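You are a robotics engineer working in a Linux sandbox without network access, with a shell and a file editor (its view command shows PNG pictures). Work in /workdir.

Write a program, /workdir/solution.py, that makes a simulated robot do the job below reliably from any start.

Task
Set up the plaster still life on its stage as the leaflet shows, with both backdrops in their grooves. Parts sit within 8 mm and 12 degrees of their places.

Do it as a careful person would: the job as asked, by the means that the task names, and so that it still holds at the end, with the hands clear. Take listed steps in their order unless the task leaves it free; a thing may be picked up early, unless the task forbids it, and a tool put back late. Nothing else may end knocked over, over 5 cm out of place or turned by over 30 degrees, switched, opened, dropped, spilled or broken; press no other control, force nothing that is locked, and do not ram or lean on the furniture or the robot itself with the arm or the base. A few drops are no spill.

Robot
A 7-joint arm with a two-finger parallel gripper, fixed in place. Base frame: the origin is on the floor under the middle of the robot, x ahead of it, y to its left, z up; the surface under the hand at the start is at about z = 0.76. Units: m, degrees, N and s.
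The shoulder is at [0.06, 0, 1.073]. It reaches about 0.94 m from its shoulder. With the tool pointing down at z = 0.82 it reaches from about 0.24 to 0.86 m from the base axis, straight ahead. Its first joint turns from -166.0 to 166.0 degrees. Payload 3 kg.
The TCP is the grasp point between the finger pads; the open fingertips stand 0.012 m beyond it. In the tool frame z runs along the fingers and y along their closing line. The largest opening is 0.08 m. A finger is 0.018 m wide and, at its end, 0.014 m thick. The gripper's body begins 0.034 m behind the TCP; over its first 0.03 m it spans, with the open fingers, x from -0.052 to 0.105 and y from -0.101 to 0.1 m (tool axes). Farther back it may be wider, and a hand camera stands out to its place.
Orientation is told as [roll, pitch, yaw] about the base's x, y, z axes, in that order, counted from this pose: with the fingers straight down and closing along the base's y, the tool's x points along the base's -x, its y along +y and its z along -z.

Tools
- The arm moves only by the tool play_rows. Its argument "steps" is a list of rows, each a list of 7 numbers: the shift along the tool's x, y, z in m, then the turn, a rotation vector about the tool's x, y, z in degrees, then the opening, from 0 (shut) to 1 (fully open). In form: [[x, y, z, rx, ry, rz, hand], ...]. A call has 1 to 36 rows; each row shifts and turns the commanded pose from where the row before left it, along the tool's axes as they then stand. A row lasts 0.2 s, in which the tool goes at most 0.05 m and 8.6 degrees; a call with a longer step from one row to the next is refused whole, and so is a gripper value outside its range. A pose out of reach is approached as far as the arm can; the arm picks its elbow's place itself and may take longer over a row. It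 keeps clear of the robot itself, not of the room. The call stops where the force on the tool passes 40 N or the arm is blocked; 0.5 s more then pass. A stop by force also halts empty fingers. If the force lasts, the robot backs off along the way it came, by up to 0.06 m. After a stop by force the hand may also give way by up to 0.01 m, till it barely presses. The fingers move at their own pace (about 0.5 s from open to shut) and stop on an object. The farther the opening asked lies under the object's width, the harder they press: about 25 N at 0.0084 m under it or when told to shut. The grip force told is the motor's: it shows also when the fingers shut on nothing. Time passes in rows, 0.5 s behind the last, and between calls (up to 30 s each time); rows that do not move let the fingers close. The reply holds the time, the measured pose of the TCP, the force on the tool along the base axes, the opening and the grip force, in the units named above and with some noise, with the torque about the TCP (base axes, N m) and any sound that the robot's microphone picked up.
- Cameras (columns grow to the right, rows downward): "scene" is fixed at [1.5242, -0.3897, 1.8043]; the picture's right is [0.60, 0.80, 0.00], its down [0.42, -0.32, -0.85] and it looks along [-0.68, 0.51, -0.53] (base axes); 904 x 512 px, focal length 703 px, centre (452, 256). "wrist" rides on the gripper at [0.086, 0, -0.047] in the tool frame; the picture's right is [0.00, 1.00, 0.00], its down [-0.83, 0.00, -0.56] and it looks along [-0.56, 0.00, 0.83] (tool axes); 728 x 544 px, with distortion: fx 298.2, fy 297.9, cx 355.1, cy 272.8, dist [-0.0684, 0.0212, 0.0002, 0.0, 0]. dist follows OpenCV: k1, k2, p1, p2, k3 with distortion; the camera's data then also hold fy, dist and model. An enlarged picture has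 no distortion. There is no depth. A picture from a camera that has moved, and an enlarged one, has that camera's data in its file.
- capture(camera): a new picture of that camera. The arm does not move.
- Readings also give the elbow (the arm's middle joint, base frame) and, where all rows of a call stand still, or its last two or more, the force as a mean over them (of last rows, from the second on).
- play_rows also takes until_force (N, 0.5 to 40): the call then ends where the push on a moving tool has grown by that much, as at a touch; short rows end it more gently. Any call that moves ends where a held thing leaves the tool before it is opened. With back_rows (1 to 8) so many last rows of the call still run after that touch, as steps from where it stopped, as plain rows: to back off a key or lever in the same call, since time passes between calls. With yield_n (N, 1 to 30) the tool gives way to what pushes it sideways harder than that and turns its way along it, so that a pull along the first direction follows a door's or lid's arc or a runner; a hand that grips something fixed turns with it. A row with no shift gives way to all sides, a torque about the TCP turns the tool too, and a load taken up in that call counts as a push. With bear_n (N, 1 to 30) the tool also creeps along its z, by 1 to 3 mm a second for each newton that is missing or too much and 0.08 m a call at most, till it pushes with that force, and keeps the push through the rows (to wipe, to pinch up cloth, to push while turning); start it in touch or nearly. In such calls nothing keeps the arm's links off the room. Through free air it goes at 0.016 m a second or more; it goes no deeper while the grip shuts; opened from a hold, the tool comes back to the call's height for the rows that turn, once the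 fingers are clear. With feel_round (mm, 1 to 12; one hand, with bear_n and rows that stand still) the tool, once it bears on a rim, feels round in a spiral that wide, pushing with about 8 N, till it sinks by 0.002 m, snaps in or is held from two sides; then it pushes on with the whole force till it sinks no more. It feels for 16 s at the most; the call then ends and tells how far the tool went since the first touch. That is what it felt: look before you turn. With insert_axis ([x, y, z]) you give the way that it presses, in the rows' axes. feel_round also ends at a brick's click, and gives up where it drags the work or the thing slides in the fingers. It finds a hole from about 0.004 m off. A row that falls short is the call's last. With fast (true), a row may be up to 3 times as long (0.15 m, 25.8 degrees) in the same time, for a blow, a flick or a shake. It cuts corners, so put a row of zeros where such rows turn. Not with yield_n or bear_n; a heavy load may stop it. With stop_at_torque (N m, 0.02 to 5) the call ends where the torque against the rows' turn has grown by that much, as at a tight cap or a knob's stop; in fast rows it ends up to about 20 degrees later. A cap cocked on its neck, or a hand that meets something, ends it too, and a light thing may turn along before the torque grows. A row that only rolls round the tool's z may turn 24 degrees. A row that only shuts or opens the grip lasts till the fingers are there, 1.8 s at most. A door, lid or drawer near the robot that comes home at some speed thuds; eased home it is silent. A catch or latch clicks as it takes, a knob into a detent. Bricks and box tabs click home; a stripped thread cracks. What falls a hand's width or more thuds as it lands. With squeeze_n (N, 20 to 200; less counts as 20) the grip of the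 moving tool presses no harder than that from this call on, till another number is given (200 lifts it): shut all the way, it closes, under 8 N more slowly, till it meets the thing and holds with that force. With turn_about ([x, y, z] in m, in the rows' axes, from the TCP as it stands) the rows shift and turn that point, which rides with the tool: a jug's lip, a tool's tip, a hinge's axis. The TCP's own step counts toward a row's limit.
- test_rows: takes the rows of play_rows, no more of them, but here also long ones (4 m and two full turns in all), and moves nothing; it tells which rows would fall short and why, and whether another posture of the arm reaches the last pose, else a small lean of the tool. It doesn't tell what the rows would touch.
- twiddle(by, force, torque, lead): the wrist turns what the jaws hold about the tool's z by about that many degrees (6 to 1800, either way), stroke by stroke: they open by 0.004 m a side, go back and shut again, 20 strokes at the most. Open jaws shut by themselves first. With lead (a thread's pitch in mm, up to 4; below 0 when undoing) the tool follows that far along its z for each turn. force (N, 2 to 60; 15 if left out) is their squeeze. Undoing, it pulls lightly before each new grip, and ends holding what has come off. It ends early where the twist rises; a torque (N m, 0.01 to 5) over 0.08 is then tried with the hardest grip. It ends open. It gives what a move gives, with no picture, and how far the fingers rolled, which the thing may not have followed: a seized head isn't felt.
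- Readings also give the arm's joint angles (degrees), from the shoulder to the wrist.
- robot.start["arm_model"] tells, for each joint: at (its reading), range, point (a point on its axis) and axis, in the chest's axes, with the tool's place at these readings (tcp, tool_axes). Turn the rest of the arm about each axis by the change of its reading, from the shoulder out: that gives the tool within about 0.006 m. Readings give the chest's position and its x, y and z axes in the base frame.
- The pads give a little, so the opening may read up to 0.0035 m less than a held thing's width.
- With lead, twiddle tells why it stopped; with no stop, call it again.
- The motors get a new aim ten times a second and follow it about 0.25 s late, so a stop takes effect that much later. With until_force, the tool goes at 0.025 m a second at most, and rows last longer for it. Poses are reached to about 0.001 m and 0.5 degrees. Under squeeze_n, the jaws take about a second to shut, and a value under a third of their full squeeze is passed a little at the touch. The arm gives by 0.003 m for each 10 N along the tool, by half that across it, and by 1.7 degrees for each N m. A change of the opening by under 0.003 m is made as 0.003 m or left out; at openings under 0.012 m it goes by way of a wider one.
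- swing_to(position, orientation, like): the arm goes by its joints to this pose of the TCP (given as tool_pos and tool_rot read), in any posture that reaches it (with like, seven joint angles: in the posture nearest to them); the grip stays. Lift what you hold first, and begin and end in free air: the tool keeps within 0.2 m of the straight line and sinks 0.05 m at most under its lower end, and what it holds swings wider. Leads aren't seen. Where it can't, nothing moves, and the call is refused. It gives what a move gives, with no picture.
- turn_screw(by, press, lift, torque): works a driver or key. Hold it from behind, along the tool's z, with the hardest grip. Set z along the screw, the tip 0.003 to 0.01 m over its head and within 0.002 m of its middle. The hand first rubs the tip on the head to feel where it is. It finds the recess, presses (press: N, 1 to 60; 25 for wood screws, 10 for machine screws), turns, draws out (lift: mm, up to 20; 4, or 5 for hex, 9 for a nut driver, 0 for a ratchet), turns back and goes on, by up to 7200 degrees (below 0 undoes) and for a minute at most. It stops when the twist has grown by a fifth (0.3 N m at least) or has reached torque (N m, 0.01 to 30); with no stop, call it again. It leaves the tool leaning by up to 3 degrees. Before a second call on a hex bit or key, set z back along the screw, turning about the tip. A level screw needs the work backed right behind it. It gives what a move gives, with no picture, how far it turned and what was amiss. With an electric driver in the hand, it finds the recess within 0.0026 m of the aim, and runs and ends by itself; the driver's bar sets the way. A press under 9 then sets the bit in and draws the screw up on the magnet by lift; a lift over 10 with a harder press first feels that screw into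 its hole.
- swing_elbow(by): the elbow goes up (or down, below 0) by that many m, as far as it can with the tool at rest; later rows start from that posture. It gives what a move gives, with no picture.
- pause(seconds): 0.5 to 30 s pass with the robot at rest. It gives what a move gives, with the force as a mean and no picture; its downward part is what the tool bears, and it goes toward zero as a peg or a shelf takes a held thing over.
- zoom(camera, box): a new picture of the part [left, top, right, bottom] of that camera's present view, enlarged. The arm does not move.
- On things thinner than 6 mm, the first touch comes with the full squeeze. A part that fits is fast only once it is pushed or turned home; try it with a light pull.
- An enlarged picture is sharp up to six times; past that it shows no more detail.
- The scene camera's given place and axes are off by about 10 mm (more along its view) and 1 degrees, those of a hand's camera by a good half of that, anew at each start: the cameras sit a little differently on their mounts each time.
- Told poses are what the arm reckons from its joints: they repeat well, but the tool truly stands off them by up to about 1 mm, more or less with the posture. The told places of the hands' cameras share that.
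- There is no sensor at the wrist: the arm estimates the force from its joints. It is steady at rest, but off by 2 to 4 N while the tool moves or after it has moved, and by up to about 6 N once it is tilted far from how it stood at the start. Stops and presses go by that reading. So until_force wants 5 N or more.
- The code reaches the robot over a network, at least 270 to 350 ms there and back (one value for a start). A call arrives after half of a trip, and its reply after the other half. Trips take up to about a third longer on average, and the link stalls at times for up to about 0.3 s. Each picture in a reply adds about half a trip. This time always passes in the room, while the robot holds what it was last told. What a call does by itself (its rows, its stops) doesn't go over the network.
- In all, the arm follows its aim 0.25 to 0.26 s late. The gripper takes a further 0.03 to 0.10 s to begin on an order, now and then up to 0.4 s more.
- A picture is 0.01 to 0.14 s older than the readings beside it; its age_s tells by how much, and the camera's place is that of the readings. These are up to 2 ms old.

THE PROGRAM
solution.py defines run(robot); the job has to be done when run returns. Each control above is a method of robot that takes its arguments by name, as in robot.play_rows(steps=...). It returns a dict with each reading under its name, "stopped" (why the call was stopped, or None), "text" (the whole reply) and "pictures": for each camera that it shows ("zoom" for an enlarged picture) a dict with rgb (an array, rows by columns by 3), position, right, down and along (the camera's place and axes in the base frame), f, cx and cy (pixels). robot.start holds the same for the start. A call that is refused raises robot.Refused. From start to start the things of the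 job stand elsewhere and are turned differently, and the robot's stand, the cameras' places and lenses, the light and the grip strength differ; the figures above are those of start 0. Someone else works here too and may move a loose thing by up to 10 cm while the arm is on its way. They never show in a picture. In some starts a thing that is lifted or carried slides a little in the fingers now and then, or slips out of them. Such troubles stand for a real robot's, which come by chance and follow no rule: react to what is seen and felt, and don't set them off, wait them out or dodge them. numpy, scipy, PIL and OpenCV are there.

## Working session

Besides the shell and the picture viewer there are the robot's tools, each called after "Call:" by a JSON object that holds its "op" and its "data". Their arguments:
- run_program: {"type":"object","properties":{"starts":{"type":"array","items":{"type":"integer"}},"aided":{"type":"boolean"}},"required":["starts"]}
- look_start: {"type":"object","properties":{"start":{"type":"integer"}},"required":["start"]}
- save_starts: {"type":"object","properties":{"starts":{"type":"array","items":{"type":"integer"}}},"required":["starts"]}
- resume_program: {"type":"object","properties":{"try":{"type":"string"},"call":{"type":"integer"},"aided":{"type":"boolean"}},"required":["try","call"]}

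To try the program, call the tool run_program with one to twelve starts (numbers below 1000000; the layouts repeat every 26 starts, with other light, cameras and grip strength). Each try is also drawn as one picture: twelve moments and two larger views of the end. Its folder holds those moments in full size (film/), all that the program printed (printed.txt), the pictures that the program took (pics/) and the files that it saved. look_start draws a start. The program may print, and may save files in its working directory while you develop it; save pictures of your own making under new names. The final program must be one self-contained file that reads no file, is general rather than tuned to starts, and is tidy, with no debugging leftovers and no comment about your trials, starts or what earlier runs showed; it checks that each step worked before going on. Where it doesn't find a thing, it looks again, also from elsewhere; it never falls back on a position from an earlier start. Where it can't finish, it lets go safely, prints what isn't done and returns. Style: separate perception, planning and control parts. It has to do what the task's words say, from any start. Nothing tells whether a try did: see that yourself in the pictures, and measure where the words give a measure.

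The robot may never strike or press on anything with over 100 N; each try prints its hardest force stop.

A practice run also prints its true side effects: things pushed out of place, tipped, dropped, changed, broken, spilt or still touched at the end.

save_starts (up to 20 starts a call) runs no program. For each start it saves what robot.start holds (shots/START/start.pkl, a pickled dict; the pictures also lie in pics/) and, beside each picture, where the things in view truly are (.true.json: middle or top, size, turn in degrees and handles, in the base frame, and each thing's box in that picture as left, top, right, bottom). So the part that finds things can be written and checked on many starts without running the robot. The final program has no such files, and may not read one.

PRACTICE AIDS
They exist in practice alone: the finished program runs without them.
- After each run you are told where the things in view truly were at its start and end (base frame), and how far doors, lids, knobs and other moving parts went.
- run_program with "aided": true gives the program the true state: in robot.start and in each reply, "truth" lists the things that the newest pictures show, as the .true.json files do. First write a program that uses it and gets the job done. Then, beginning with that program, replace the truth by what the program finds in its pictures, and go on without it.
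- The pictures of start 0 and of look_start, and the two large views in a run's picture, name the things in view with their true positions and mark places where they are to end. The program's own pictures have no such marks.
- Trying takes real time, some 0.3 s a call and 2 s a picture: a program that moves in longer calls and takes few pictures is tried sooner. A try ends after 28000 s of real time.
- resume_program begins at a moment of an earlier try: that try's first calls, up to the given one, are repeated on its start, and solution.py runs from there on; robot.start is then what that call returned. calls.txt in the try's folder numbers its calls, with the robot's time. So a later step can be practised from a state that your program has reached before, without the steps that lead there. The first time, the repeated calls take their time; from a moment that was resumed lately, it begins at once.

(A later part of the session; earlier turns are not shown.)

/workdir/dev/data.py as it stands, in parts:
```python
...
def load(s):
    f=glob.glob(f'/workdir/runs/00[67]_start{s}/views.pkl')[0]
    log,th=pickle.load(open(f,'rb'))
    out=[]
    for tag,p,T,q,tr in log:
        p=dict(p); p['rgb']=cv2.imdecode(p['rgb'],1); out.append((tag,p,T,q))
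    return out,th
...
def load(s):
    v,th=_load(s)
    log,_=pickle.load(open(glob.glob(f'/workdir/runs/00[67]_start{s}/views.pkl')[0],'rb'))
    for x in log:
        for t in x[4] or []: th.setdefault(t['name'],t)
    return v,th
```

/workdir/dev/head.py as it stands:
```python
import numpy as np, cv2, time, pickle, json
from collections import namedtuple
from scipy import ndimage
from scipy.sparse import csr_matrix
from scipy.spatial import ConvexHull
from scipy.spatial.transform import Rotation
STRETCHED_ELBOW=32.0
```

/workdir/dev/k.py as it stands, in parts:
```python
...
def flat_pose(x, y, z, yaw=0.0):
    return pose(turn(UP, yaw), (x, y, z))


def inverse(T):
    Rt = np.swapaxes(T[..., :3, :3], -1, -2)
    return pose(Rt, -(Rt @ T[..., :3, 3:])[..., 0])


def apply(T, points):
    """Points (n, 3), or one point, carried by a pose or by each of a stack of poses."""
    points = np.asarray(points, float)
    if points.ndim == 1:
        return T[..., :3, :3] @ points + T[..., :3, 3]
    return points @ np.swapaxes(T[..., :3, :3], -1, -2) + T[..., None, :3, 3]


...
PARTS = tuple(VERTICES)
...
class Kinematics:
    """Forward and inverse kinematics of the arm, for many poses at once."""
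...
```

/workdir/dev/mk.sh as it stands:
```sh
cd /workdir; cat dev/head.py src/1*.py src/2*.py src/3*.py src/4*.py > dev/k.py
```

```bash
cd /workdir && cat dev/collect.py dev/data.py dev/t_parts.py dev/draw.py dev/sheet.py
```

```text
R0=np.diag([-1.,1,-1])
def tool_pose(r): return pose(Rotation.from_euler('xyz',r['tool_rot'],degrees=True).as_matrix()@R0,r['tool_pos'])
def cam_pose(w): return pose(Rotation.from_matrix(np.stack([w['right'],w['down'],w['along']],1)).as_matrix(),w['position'])
class A:
    def __init__(s,robot):
        s.r=robot; s.K=Kinematics(robot.start); s.take(robot.start); s.g=1.0
        s.mount=inverse(s.T)@cam_pose(robot.start['pictures']['wrist']); s.log=[]
    def take(s,rep):
        s.rep=rep; s.T=tool_pose(rep); s.q=np.array(rep['joint angles']); return rep
    def follow(s,poses,**kw):
        rows=[]; last=s.T
        for P in poses:
            D=inverse(last)@P; last=P
            rows.append([*map(float,D[:3,3]),*map(float,Rotation.from_matrix(D[:3,:3]).as_rotvec(degrees=True)),s.g])
        for i in range(0,len(rows),36):
            rep=s.take(s.r.play_rows(steps=rows[i:i+36],**kw))
            if rep['stopped']: print('STOP',rep['stopped']); break
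        return rep
    def go(s,T,q):
        u=np.linspace(0,1,200)[:,None]
        P=s.K.forward(s.q+u*(q-s.q))[0]
        ref=between(s.T,T,1,360)
        P[:,:3,3]=s.T[:3,3]+u*(T[:3,3]-s.T[:3,3])
        out=[];last=s.T
        for i in range(1,200):
            d,a=pose_gap(last,P[i])
            if d>0.04 or a>7: out.append(P[i]); last=P[i]
        out+=list(between(last,T,0.04,7))
        s.follow(out)

    def view(s,target,direction,dist,roll=None):
        d=unit(direction); c=target-d*dist
        rolls=np.arange(0,360,15.)
        C=[]
        for pitch in (0,-12,-22):
            C.append(pose(turn(d,rolls)@axes_from_z(d,EX)@turn(EX,pitch),c))
        T=np.concatenate(C)@inverse(s.mount)
        q,sp=s.K.solve(T)
        cost=np.abs(q-s.q)@np.array([1,1,1,1,1,1,.5])+1e4*(sp<10)+1e4*(T[:,2,3]<1.06)
        if roll is not None: cost+=5*np.abs(q[:,6]-roll)
        i=np.argmin(cost)
        if cost[i]>1e4: print('no view'); return False
        s.go(T[i],q[i]); return True
    def zoom(s,target,radius,tag):
        C=s.T@s.mount; p=apply(inverse(C),target); u=np.array([355.1,272.8])+298*p[:2]/p[2]; w=298*radius/p[2]
        box=[max(0,u[0]-w*1.33),max(0,u[1]-w),min(728,u[0]+w*1.33),min(544,u[1]+w)]
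        r=s.r.zoom(camera='wrist',box=[int(b) for b in box]); s.keep(tag,r,'zoom')
    def keep(s,tag,r,k):
        p=dict(r['pictures'][k]); p['rgb']=cv2.imencode('.png',p['rgb'])[1]
        s.log.append((tag,p,s.T,s.q,r.get('truth')))
def run(robot):
    t0=time.time()
    a=A(robot); th={t['name']:t for t in robot.start['truth']}
    up=shifted(a.T,[0,0,max(0,1.12-a.T[2,3])]); a.follow(between(a.T,up,.04,7))
    for az in (75,30):
        d=np.array([np.cos(np.radians(az)),np.sin(np.radians(az)),0])
        a.view(d*0.62+[0,0,.76],d*0.25-UP,0.66,roll=0)
        r=robot.capture(camera='wrist'); a.keep('over',r,'wrist'); th.update({t['name']:t for t in r['truth']})
    S=np.array(th['still-life stage']['centre'])+[0,0,.009]
    out=unit((S-a.K.shoulder)*[1,1,0]); side=np.cross(UP,out)
    for o,sd,dist,roll in [(.9,0,.5,0),(.55,.35,.45,70),(.5,-.35,.48,-80),(.15,0,.41,-170),(.3,.4,.44,-150)]:
        if a.view(S,out*o+side*sd-UP,dist,roll): a.zoom(S,0.16,'stage')
    W=th['wide backdrop']; B=apply(flat_pose(*W['centre'][:2],0.78,W['yaw']),[0.045,-0.09,0])
    out=turn(UP,W['yaw'])@EY; side=np.cross(UP,out)
    for o,sd,dist in [(-.15,0,.43),(.0,.6,.48),(.35,.3,.46),(.35,-.3,.46),(.0,-.6,.48)]:
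        if a.view(B,out*o+side*sd-UP,dist): a.zoom(B,0.27,'board')
    pickle.dump((a.log,th),open('views.pkl','wb'))
    print('real',time.time()-t0)
import pickle, cv2, glob, numpy as np
def load(s):
    f=glob.glob(f'/workdir/runs/00[67]_start{s}/views.pkl')[0]
    log,th=pickle.load(open(f,'rb'))
    out=[]
    for tag,p,T,q,tr in log:
        p=dict(p); p['rgb']=cv2.imdecode(p['rgb'],1); out.append((tag,p,T,q))
    return out,th
STARTS=[0,1,2,3,4,6,7,8,11,21,22,23,25]
_load=load
def load(s):
    v,th=_load(s)
    log,_=pickle.load(open(glob.glob(f'/workdir/runs/00[67]_start{s}/views.pkl')[0],'rb'))
    for x in log:
        for t in x[4] or []: th.setdefault(t['name'],t)
    return v,th
from data import *; from k import *; from draw import draw; from sheet import sheet
import sys
np.set_printoptions(precision=1,suppress=True,linewidth=150)
def err(T,t,per=360,off=(0,0,0)): 
    G=flat_pose(*t['centre'],t['yaw'])@pose(None,off); return '%s %.1f'%((T[:2,3]-G[:2,3])*1000,wrapped(yaw_of(T)-t['yaw'],per))
ims=[]
for s in [int(a) for a in sys.argv[1:]] or STARTS:
    v,th=load(s); cam=Camera(v[0][1],v[0][2]); t0=time.time()
    ov=[View(p,cam,T,0.08) for tag,p,T,q in v if tag=='over']
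    gauge_colours(cam,ov[0]); S,ss=find_stage(ov)
    sv=[View(p,cam,T,0.08) for tag,p,T,q in v if tag=='stage']
    S=calibrate(cam,S,sv); gauge_colours_on_stage(cam,S,sv)
    B,sb=find_board(ov); L,sl=find_leaflet(ov)
    bv=[View(p,cam,T,0.08) for tag,p,T,q in v if tag=='board']
    B=fit_poses(OUTLINES['board'],B,bv,COARSE[2:],ON_LEVEL)[0]
    B,N,sn=find_backdrop_on_board('narrow backdrop',B,bv); _,W,sw=find_backdrop_on_board('wide backdrop',B,bv)
    print(s,'board',err(B,th['cast board']),'leaf',err(L,th['still-life leaflet'],360,(0,-.0965,0)),'%.2f'%sl,'N',(inverse(B)@N)[:3,3]*1000,'%.2f'%sn,'W',(inverse(B)@W)[:3,3]*1000,'%.2f'%sw,'%.1fs'%(time.time()-t0))
    scr=Blocks([N,W],[BACKDROPS['narrow backdrop'].half,BACKDROPS['wide backdrop'].half])
    solids=scr+LEAFLET.moved(L)+span((-210,210),(90,200),(0,150)).moved(L)+STAGE.moved(S)+BOARD.moved(B)
    t0=time.time(); spots=plaster_spots(bv,B[:3,3],0.36,scr,solids,10); t1=time.time()
    found,fits=find_parts(PARTS,spots,bv,scr)
    o='   '
    for n in PARTS:
        T,sup=found[n]; t=th['plaster '+n]; c=np.array(t['centre']); tilt=angle_between(T[:3,2],UP)
        rank=np.argmin(np.linalg.norm(spots-c,axis=1))
        rival=max([f[2] for f in fits if (f[0]==n)!=(np.linalg.norm(f[1][:3,3]-c)<0.03)])
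        o+='%s #%d %.1fmm t%d/%d %.2f(%.2f) | '%(n,rank,np.linalg.norm(T[:3,3]-c)*1000,tilt,t['tilt'],sup,rival)
    print(o,'%.1f %.1fs'%(t1-t0,time.time()-t1))
    ims+=[draw(x,[(OUTLINES[n],found[n][0],(0,0,255)) for n in PARTS]+[(OUTLINES['board'],B,(255,0,0)),(OUTLINES['wide backdrop'],W,(0,255,0)),(OUTLINES['narrow backdrop'],N,(0,255,0))]) for x in bv[2:4]]
sheet(ims[:6],'s.png',3,640)
from k import *
def draw(view,items,scale=1,im=None):
    im=cv2.resize(view.rgb[:,:,::-1].copy(),None,fx=scale,fy=scale,interpolation=cv2.INTER_CUBIC) if im is None else im
    for o,T,c in items:
        k,p,n,l,kind=o.visible(T[None],view.eye)
        for u in (view.project(p)+.5)*scale-.5:
            if np.abs(u).max()<5000: cv2.circle(im,tuple(int(x*16) for x in u),16,c,-1,cv2.LINE_AA,4)
    return im
import sys, cv2, numpy as np
def sheet(ims,out,cols=4,w=480,labels=None):
    h=int(w*544/728); o=[]
    for i,im in enumerate(ims):
        s=min(w/im.shape[1],h/im.shape[0]); r=cv2.resize(im,None,fx=s,fy=s,interpolation=cv2.INTER_AREA)
        c=np.zeros((h,w,3),np.uint8); c[:r.shape[0],:r.shape[1]]=r[:h,:w] if r.ndim==3 else r[:h,:w,None]
        if labels: cv2.putText(c,str(labels[i]),(4,18),0,.6,(0,255,255),2)
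        o.append(c)
    while len(o)%cols: o.append(o[0]*0)
    cv2.imwrite(out,np.vstack([np.hstack(o[i:i+cols]) for i in range(0,len(o),cols)]))
if __name__=='__main__':
    fs=sys.argv[3:]
    sheet([cv2.imread(f) for f in fs],'/workdir/dev/s.png',int(sys.argv[1]),int(sys.argv[2]),[f.split('/')[-1][:-4] for f in fs])
```

```bash
cd /workdir && python3 -c "
import json
d=json.load(open('shots/0/pics/000_scene.true.json'))
print(json.dumps(d)[:3500])
"; ls shots/0/pics runs/007_start0 runs/007_start0/film; cat runs/007_start0/printed.txt | head
```

```text
{"time_s": 0.0, "things": [{"name": "still-life stage", "centre": [0.625, 0.501, 0.769], "size": [0.24, 0.17, 0.018], "yaw": -75.0, "tilt": 0, "foot_top_z": [0.76, 0.778], "box": [470, 321, 590, 409]}, {"name": "wide backdrop", "centre": [0.122, 0.567, 0.834], "size": [0.2, 0.004, 0.14], "yaw": 6.0, "tilt": 2, "foot_top_z": [0.764, 0.904], "box": [403, 207, 452, 261]}, {"name": "narrow backdrop", "centre": [0.248, 0.542, 0.834], "size": [0.13, 0.004, 0.14], "yaw": 6.0, "tilt": 1, "foot_top_z": [0.764, 0.904], "box": [430, 231, 465, 292]}, {"name": "plaster cube", "centre": [0.175, 0.434, 0.8], "size": [0.048, 0.048, 0.048], "yaw": -19.0, "tilt": 0, "foot_top_z": [0.776, 0.824], "box": [387, 262, 410, 289]}, {"name": "plaster tube", "centre": [0.017, 0.511, 0.81], "size": [0.042, 0.042, 0.068], "yaw": 66.0, "tilt": 0, "foot_top_z": [0.776, 0.844], "box": [383, 226, 399, 254]}, {"name": "plaster cone", "centre": [-0.044, 0.396, 0.771], "size": [0.044, 0.044, 0.08], "yaw": 87.0, "tilt": 105, "foot_top_z": [0.732, 0.81], "box": [339, 250, 360, 265]}, {"name": "plaster ball", "centre": [0.267, 0.448, 0.798], "size": [0.044, 0.044, 0.044], "yaw": 104.0, "tilt": 0, "foot_top_z": [0.776, 0.82], "box": [414, 281, 431, 298]},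 {"name": "plaster prism", "centre": [0.139, 0.511, 0.802], "size": [0.048, 0.042, 0.052], "yaw": -5.0, "tilt": 0, "foot_top_z": [0.776, 0.828], "box": [406, 248, 424, 272]}, {"name": "cast board", "centre": [0.175, 0.496, 0.768], "size": [0.32, 0.19, 0.016], "yaw": 6.0, "tilt": 0, "foot_top_z": [0.76, 0.776], "box": [355, 243, 484, 320]}]}
runs/007_start0:
calls.txt
film
film.png
pics
printed.txt
solution.py
views.pkl

runs/007_start0/film:
00_0s.png
01_8s.png
02_8s.png
03_15s.png
04_24s.png
05_24s.png
06_31s.png
07_31s.png
08_37s.png
09_44s.png
10_44s.png
11_48s.png

shots/0/pics:
000_scene.json
000_scene.png
000_scene.true.json
000_wrist.json
000_wrist.png
000_wrist.true.json
real 64.1676733493805
```

View /workdir/start0/pics/000_scene.png

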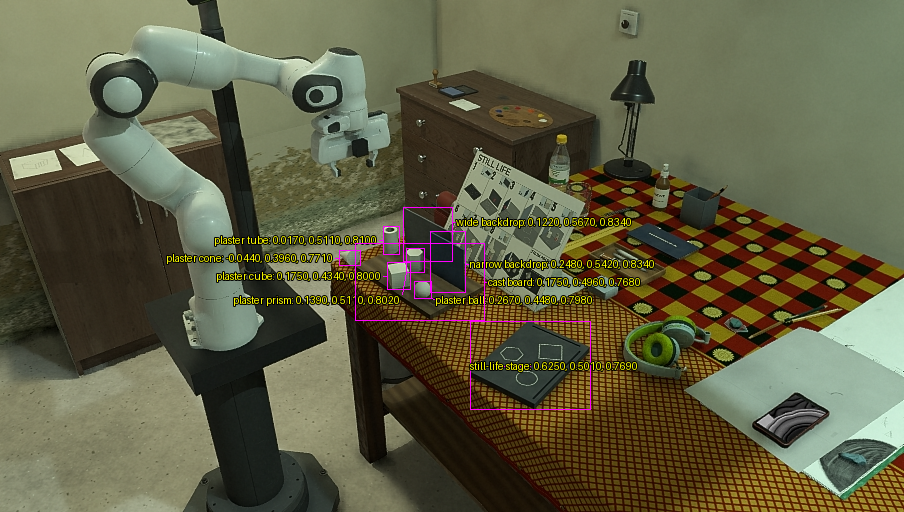

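```bash
cd /workdir/dev && sh mk.sh && python3 t_parts.py 2 11 21
```

```text
2 board [0.  1.3] 0.7 leaf [-0.   2.4] 0.2 0.45 N [77.9 38.2 58.3] 0.56 W [-44.9  76.4  58.1] 0.47 5.4s
   cube #2 1.1mm t24/25 0.63(0.36) | tube #5 220.9mm t28/0 0.26(0.29) | cone #3 151.6mm t22/0 0.51(0.51) | ball #0 1.2mm t0/0 0.77(0.33) | prism #1 0.7mm t0/0 0.64(0.35) |  0.7 15.6s
11 board [-0.5  1.8] 0.0 leaf [0.3 2. ] 0.1 0.46 N [78.1 38.4 58.3] 0.47 W [-45.   76.6  58.2] 0.37 3.9s
   cube #3 1.6mm t0/90 0.56(0.25) | tube #4 247.6mm t29/0 0.18(0.28) | cone #0 2.3mm t0/0 0.60(0.49) | ball #1 1.3mm t0/123 0.69(0.43) | prism #2 1.5mm t0/0 0.58(0.40) |  0.6 14.7s
21 board [1.3 0.9] 0.3 leaf [0.3 1.2] -0.1 0.46 N [77.9 38.6 57.3] 0.50 W [-46.2  76.7  57.2] 0.39 4.8s
   cube #1 1.4mm t21/21 0.52(0.24) | tube #3 301.3mm t65/0 0.23(0.23) | cone #0 1.3mm t0/0 0.56(0.40) | ball #2 1.9mm t0/0 0.63(0.39) | prism #3 1.4mm t21/22 0.55(0.31) |  0.5 13.5s
```

View /workdir/dev/s.png

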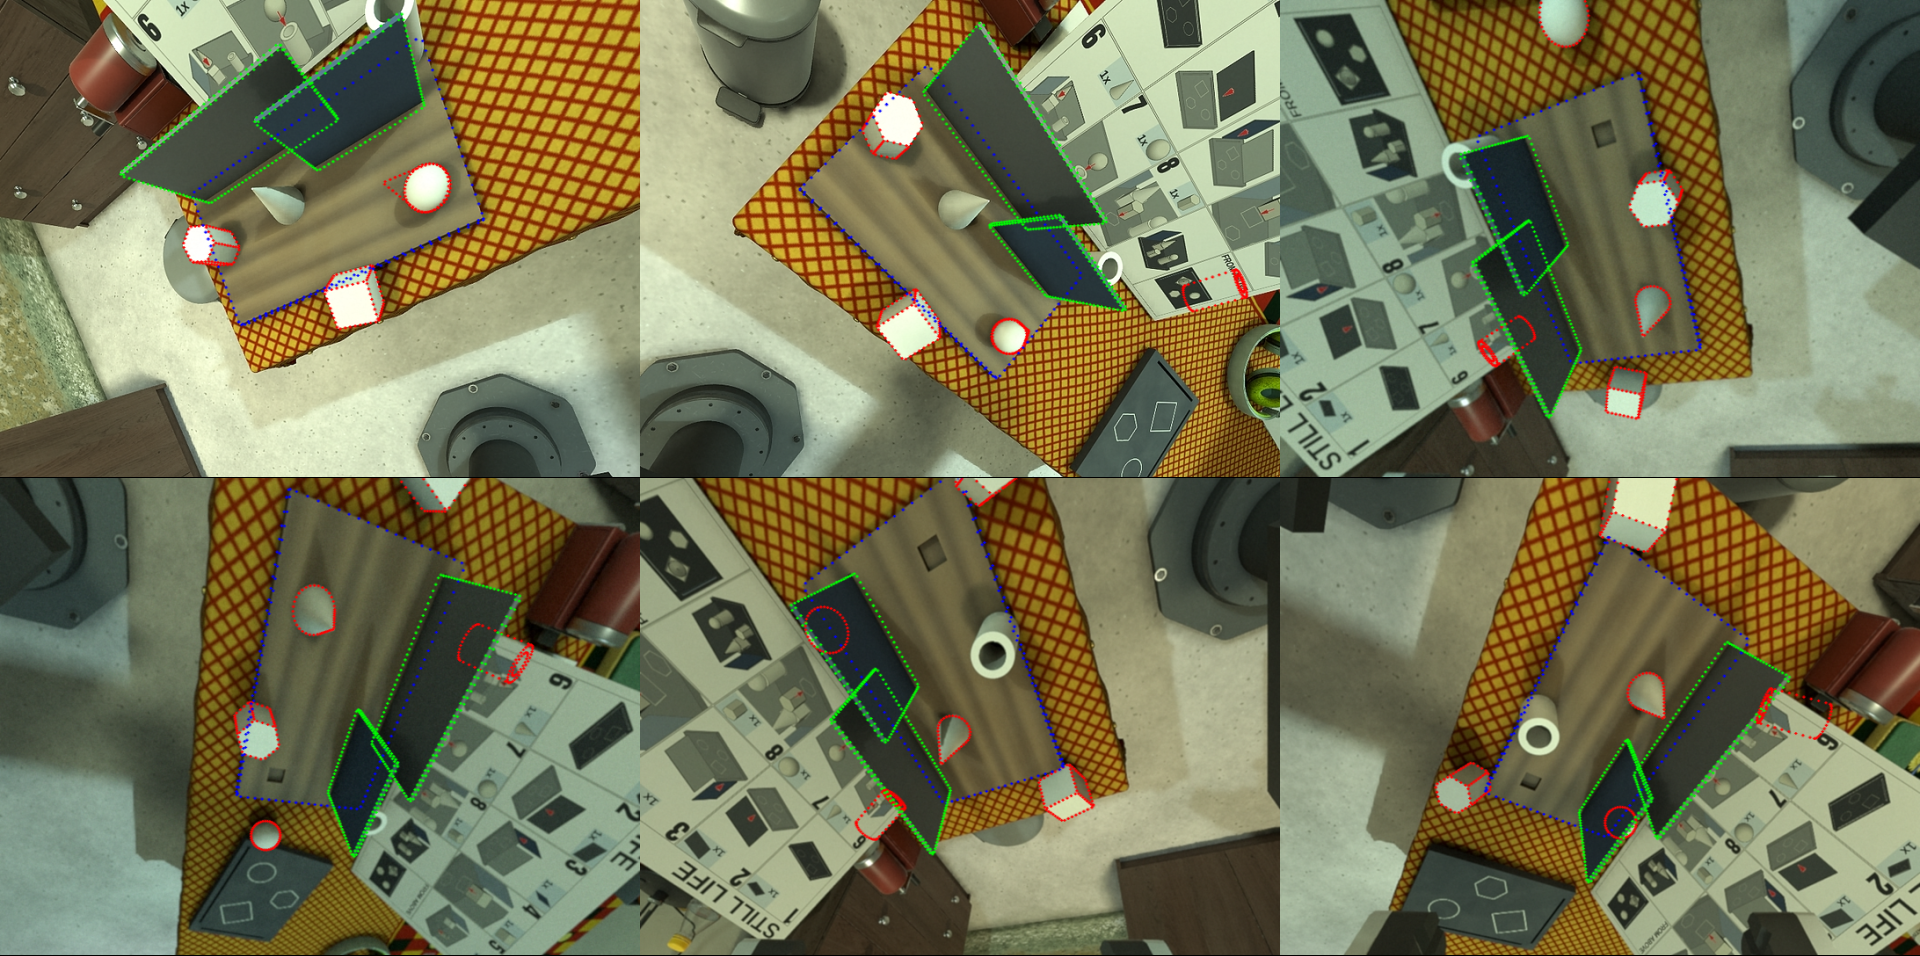

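```bash
cd /workdir/dev && cat > truth.py <<'EOF'
import json,glob,pickle,numpy as np
def truth(s):
    th={}
    for f in sorted(glob.glob(f'/workdir/shots/{s}/pics/*.true.json')):
        for t in json.load(open(f))['things']: th.setdefault(t['name'],t)
    return th
def start(s): return pickle.load(open(f'/workdir/shots/{s}/start.pkl','rb'))
EOF
python3 - <<'EOF'
import sys; sys.path.insert(0,'/workdir/dev')
from truth import *; from k import *
names={}
for s in range(26):
    th=truth(s); K=Kinematics(start(s))
    for n,t in th.items(): names.setdefault(n,[]).append((s,t))
    t=th.get('still-life stage')
    if not t: print(s,'no stage'); continue
    S=flat_pose(*t['centre'],t['yaw']); sh=apply(inverse(S),K.shoulder)
    miss=[n for n in ['plaster '+p for p in PARTS]+['cast board','wide backdrop','narrow backdrop','still-life leaflet'] if n not in th]
    print(s,'r %.3f'%np.linalg.norm(sh[:2]),'robot dir in stage frame %.0f'%np.degrees(np.arctan2(sh[1],sh[0])),'shoulder',K.shoulder.round(3),miss)
for n,l in names.items(): print(n,len(l),l[0][1]['size'],l[0][1]['foot_top_z'])
print(start(0)['arm_model'])
EOF
```

```text
0 r 0.755 robot dir in stage frame -63 shoulder [0.06  0.    1.073] ['still-life leaflet']
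1 r 0.751 robot dir in stage frame 18 shoulder [0.06  0.    1.073] ['cast board', 'still-life leaflet']
2 r 0.742 robot dir in stage frame -32 shoulder [ 0.06  -0.     1.073] ['still-life leaflet']
3 r 0.789 robot dir in stage frame -136 shoulder [0.06  0.    1.073] ['cast board', 'still-life leaflet']
4 r 0.695 robot dir in stage frame 53 shoulder [0.06  0.    1.073] []
5 r 0.796 robot dir in stage frame 54 shoulder [ 0.06  -0.     1.073] ['still-life leaflet']
6 r 0.580 robot dir in stage frame -45 shoulder [0.06  0.    1.073] ['cast board', 'still-life leaflet']
7 r 0.787 robot dir in stage frame -137 shoulder [0.06  0.    1.073] ['still-life leaflet']
8 r 0.658 robot dir in stage frame -121 shoulder [0.06  0.    1.073] ['cast board', 'still-life leaflet']
9 r 0.644 robot dir in stage frame -146 shoulder [0.06  0.    1.073] ['still-life leaflet']
10 r 0.777 robot dir in stage frame -129 shoulder [ 0.06  -0.     1.073] []
11 r 0.603 robot dir in stage frame 71 shoulder [0.06  0.    1.073] []
12 r 0.716 robot dir in stage frame -128 shoulder [0.06  0.    1.073] ['still-life leaflet']
13 r 0.772 robot dir in stage frame -123 shoulder [0.06  0.    1.073] ['cast board', 'still-life leaflet']
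14 r 0.705 robot dir in stage frame 47 shoulder [ 0.06  -0.     1.073] ['still-life leaflet']
15 r 0.590 robot dir in stage frame 39 shoulder [ 0.06  -0.     1.073] []
16 r 0.683 robot dir in stage frame 49 shoulder [ 0.06  -0.     1.073] ['cast board', 'still-life leaflet']
17 r 0.723 robot dir in stage frame -157 shoulder [ 0.06  -0.     1.073] []
18 r 0.803 robot dir in stage frame 45 shoulder [0.06  0.    1.073] ['still-life leaflet']
19 r 0.803 robot dir in stage frame -152 shoulder [ 0.06  -0.     1.073] ['still-life leaflet']
20 r 0.703 robot dir in stage frame -113 shoulder [0.06  0.    1.073] ['still-life leaflet']
21 r 0.733 robot dir in stage frame -41 shoulder [0.06  0.    1.073] ['still-life leaflet']
22 r 0.640 robot dir in stage frame 36 shoulder [0.06  0.    1.073] []
23 r 0.572 robot dir in stage frame 52 shoulder [0.06  0.    1.073] ['still-life leaflet']
24 r 0.679 robot dir in stage frame -134 shoulder [ 0.06  -0.     1.073] ['still-life leaflet']
25 r 0.725 robot dir in stage frame 35 shoulder [0.06  0.    1.073] ['cast board', 'still-life leaflet']
still-life stage 26 [0.24, 0.17, 0.018] [0.76, 0.778]
wide backdrop 26 [0.2, 0.004, 0.14] [0.764, 0.904]
narrow backdrop 26 [0.13, 0.004, 0.14] [0.764, 0.904]
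plaster cube 26 [0.048, 0.048, 0.048] [0.776, 0.824]
plaster tube 26 [0.042, 0.042, 0.068] [0.776, 0.844]
plaster cone 26 [0.044, 0.044, 0.08] [0.732, 0.81]
plaster ball 26 [0.044, 0.044, 0.044] [0.776, 0.82]
plaster prism 26 [0.048, 0.042, 0.052] [0.776, 0.828]
cast board 19 [0.32, 0.19, 0.016] [0.76, 0.776]
still-life leaflet 6 [0.42, 0.193, 0.265] [0.76, 1.025]
shavings tray 2 [0.1, 0.055, 0.038] [0.764, 0.802]Traceback (most recent call last):
  File "<stdin>", line 12, in <module>
KeyError: 'size'
```

```bash
cd /workdir/dev && python3 - <<'EOF'
from truth import *; from k import *
import data
names={}
for s in range(26):
    for n,t in truth(s).items(): names.setdefault(n,t)
for s in data.STARTS:
    for n,t in data.load(s)[1].items(): names.setdefault(n,t)
for n,t in names.items():
    if 'plaster' not in n and 'backdrop' not in n: print(t)
m=start(0)['arm_model']
for k in m: print(k,np.round(m[k],3).tolist())
EOF
python3 sheet.py 4 480 ../runs/007_start{0,3,4,11}/pics/*0[34]*.png >/dev/null 2>&1; ls ../runs/007_start0/pics
```

```text
{'name': 'still-life stage', 'centre': [0.625, 0.501, 0.769], 'size': [0.24, 0.17, 0.018], 'yaw': -75.0, 'tilt': 0, 'foot_top_z': [0.76, 0.778], 'box': [470, 321, 590, 409]}
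{'name': 'cast board', 'centre': [0.175, 0.496, 0.768], 'size': [0.32, 0.19, 0.016], 'yaw': 6.0, 'tilt': 0, 'foot_top_z': [0.76, 0.776], 'box': [355, 243, 484, 320]}
{'name': 'still-life leaflet', 'centre': [0.118, 0.84, 0.893], 'size': [0.42, 0.193, 0.265], 'yaw': 0.0, 'tilt': 0, 'foot_top_z': [0.76, 1.025], 'box': [303, 114, 460, 299]}
{'name': 'shavings tray', 'centre': [0.425, 0.635, 0.783], 'size': [0.1, 0.055, 0.038], 'yaw': -45.0, 'tilt': 0, 'foot_top_z': [0.764, 0.802]}
{'name': 'sharpener crank', 'centre': [0.363, 0.698, 0.811], 'handles': [[0.355, 0.706, 0.798]], 'moves': 'turns', 'axis': [0.71, -0.71, 0.0], 'pivot': [0.373, 0.687, 0.838], 'now': 0.0, 'shut_open': [0.0, 360.0], 'box': [424, 68, 439, 93]}
at [75.22, -33.24, 7.68, 145.49, 4.5, 67.58, 79.68]
range [[-164.0, 164.0], [-99.0, 99.0], [-164.0, 164.0], [6.0, 174.0], [-164.0, 164.0], [-33.0, 179.0], [-209.0, 119.0]]
point [[0.06, 0.0, 0.0], [0.06, 0.0, 0.0], [0.016, -0.168, 0.264], [0.023, -0.098, 0.309], [0.084, 0.283, 0.239], [0.084, 0.283, 0.239], [0.099, 0.37, 0.132]]
axis [[0.0, 0.0, 1.0], [-0.967, 0.255, 0.0], [-0.14, -0.53, 0.836], [-0.987, 0.145, -0.073], [0.162, 0.91, -0.382], [-0.985, 0.175, -0.001], [0.001, -0.0, -1.0]]
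000_scene.json
000_scene.png
000_wrist.json
000_wrist.png
003_wrist.json
003_wrist.png
006_wrist.json
006_wrist.png
008_zoom.json
008_zoom.png
011_zoom.json
011_zoom.png
015_zoom.json
015_zoom.png
017_zoom.json
017_zoom.png
020_zoom.json
020_zoom.png
022_zoom.json
022_zoom.png
025_zoom.json
025_zoom.png
027_zoom.json
027_zoom.png
030_zoom.json
030_zoom.png
032_zoom.json
032_zoom.pngTraceback (most recent call last):
  File "<stdin>", line 11, in <module>
    return _wrapfunc(a, 'round', decimals=decimals, out=out)
    return _wrapit(obj, method, *args, **kwds)
    result = getattr(arr, method)(*args, **kwds)
numpy._core._exceptions._UFuncOutputCastingError: Cannot cast ufunc 'multiply' output from dtype('float64') to dtype('bool') with casting rule 'same_kind'
```

```bash
cd /workdir/dev && python3 sheet.py 3 640 ../runs/007_start{0,3,4,11,22,25}/pics/008_zoom.png; python3 -c "
from truth import *
print({k:v for k,v in start(0)['arm_model'].items() if k not in ('at','range','point','axis')})"
```

```text
{'slides': [False, False, False, False, False, False, False], 'tcp': [0.0993, 0.3696, 0.0316], 'tool_axes': [[-1.0, -0.0045, -0.0007], [-0.0045, 1.0, -0.0002], [0.0007, -0.0002, -1.0]]}[ WARN:0@0.093] global loadsave.cpp:275 findDecoder imread_('../runs/007_start11/pics/008_zoom.png'): can't open/read file: check file path/integrity
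Traceback (most recent call last):
  File "/workdir/dev/sheet.py", line 13, in <module>
    sheet([cv2.imread(f) for f in fs],'/workdir/dev/s.png',int(sys.argv[1]),int(sys.argv[2]),[f.split('/')[-1][:-4] for f in fs])
    ~~~~~^^^^^^^^^^^^^^^^^^^^^^^^^^^^^^^^^^^^^^^^^^^^^^^^^^^^^^^^^^^^^^^^^^^^^^^^^^^^^^^^^^^^^^^^^^^^^^^^^^^^^^^^^^^^^^^^^^^^^^^^
  File "/workdir/dev/sheet.py", line 5, in sheet
    s=min(w/im.shape[1],h/im.shape[0]); r=cv2.resize(im,None,fx=s,fy=s,interpolation=cv2.INTER_AREA)
            ^^^^^^^^
AttributeError: 'NoneType' object has no attribute 'shape'
```

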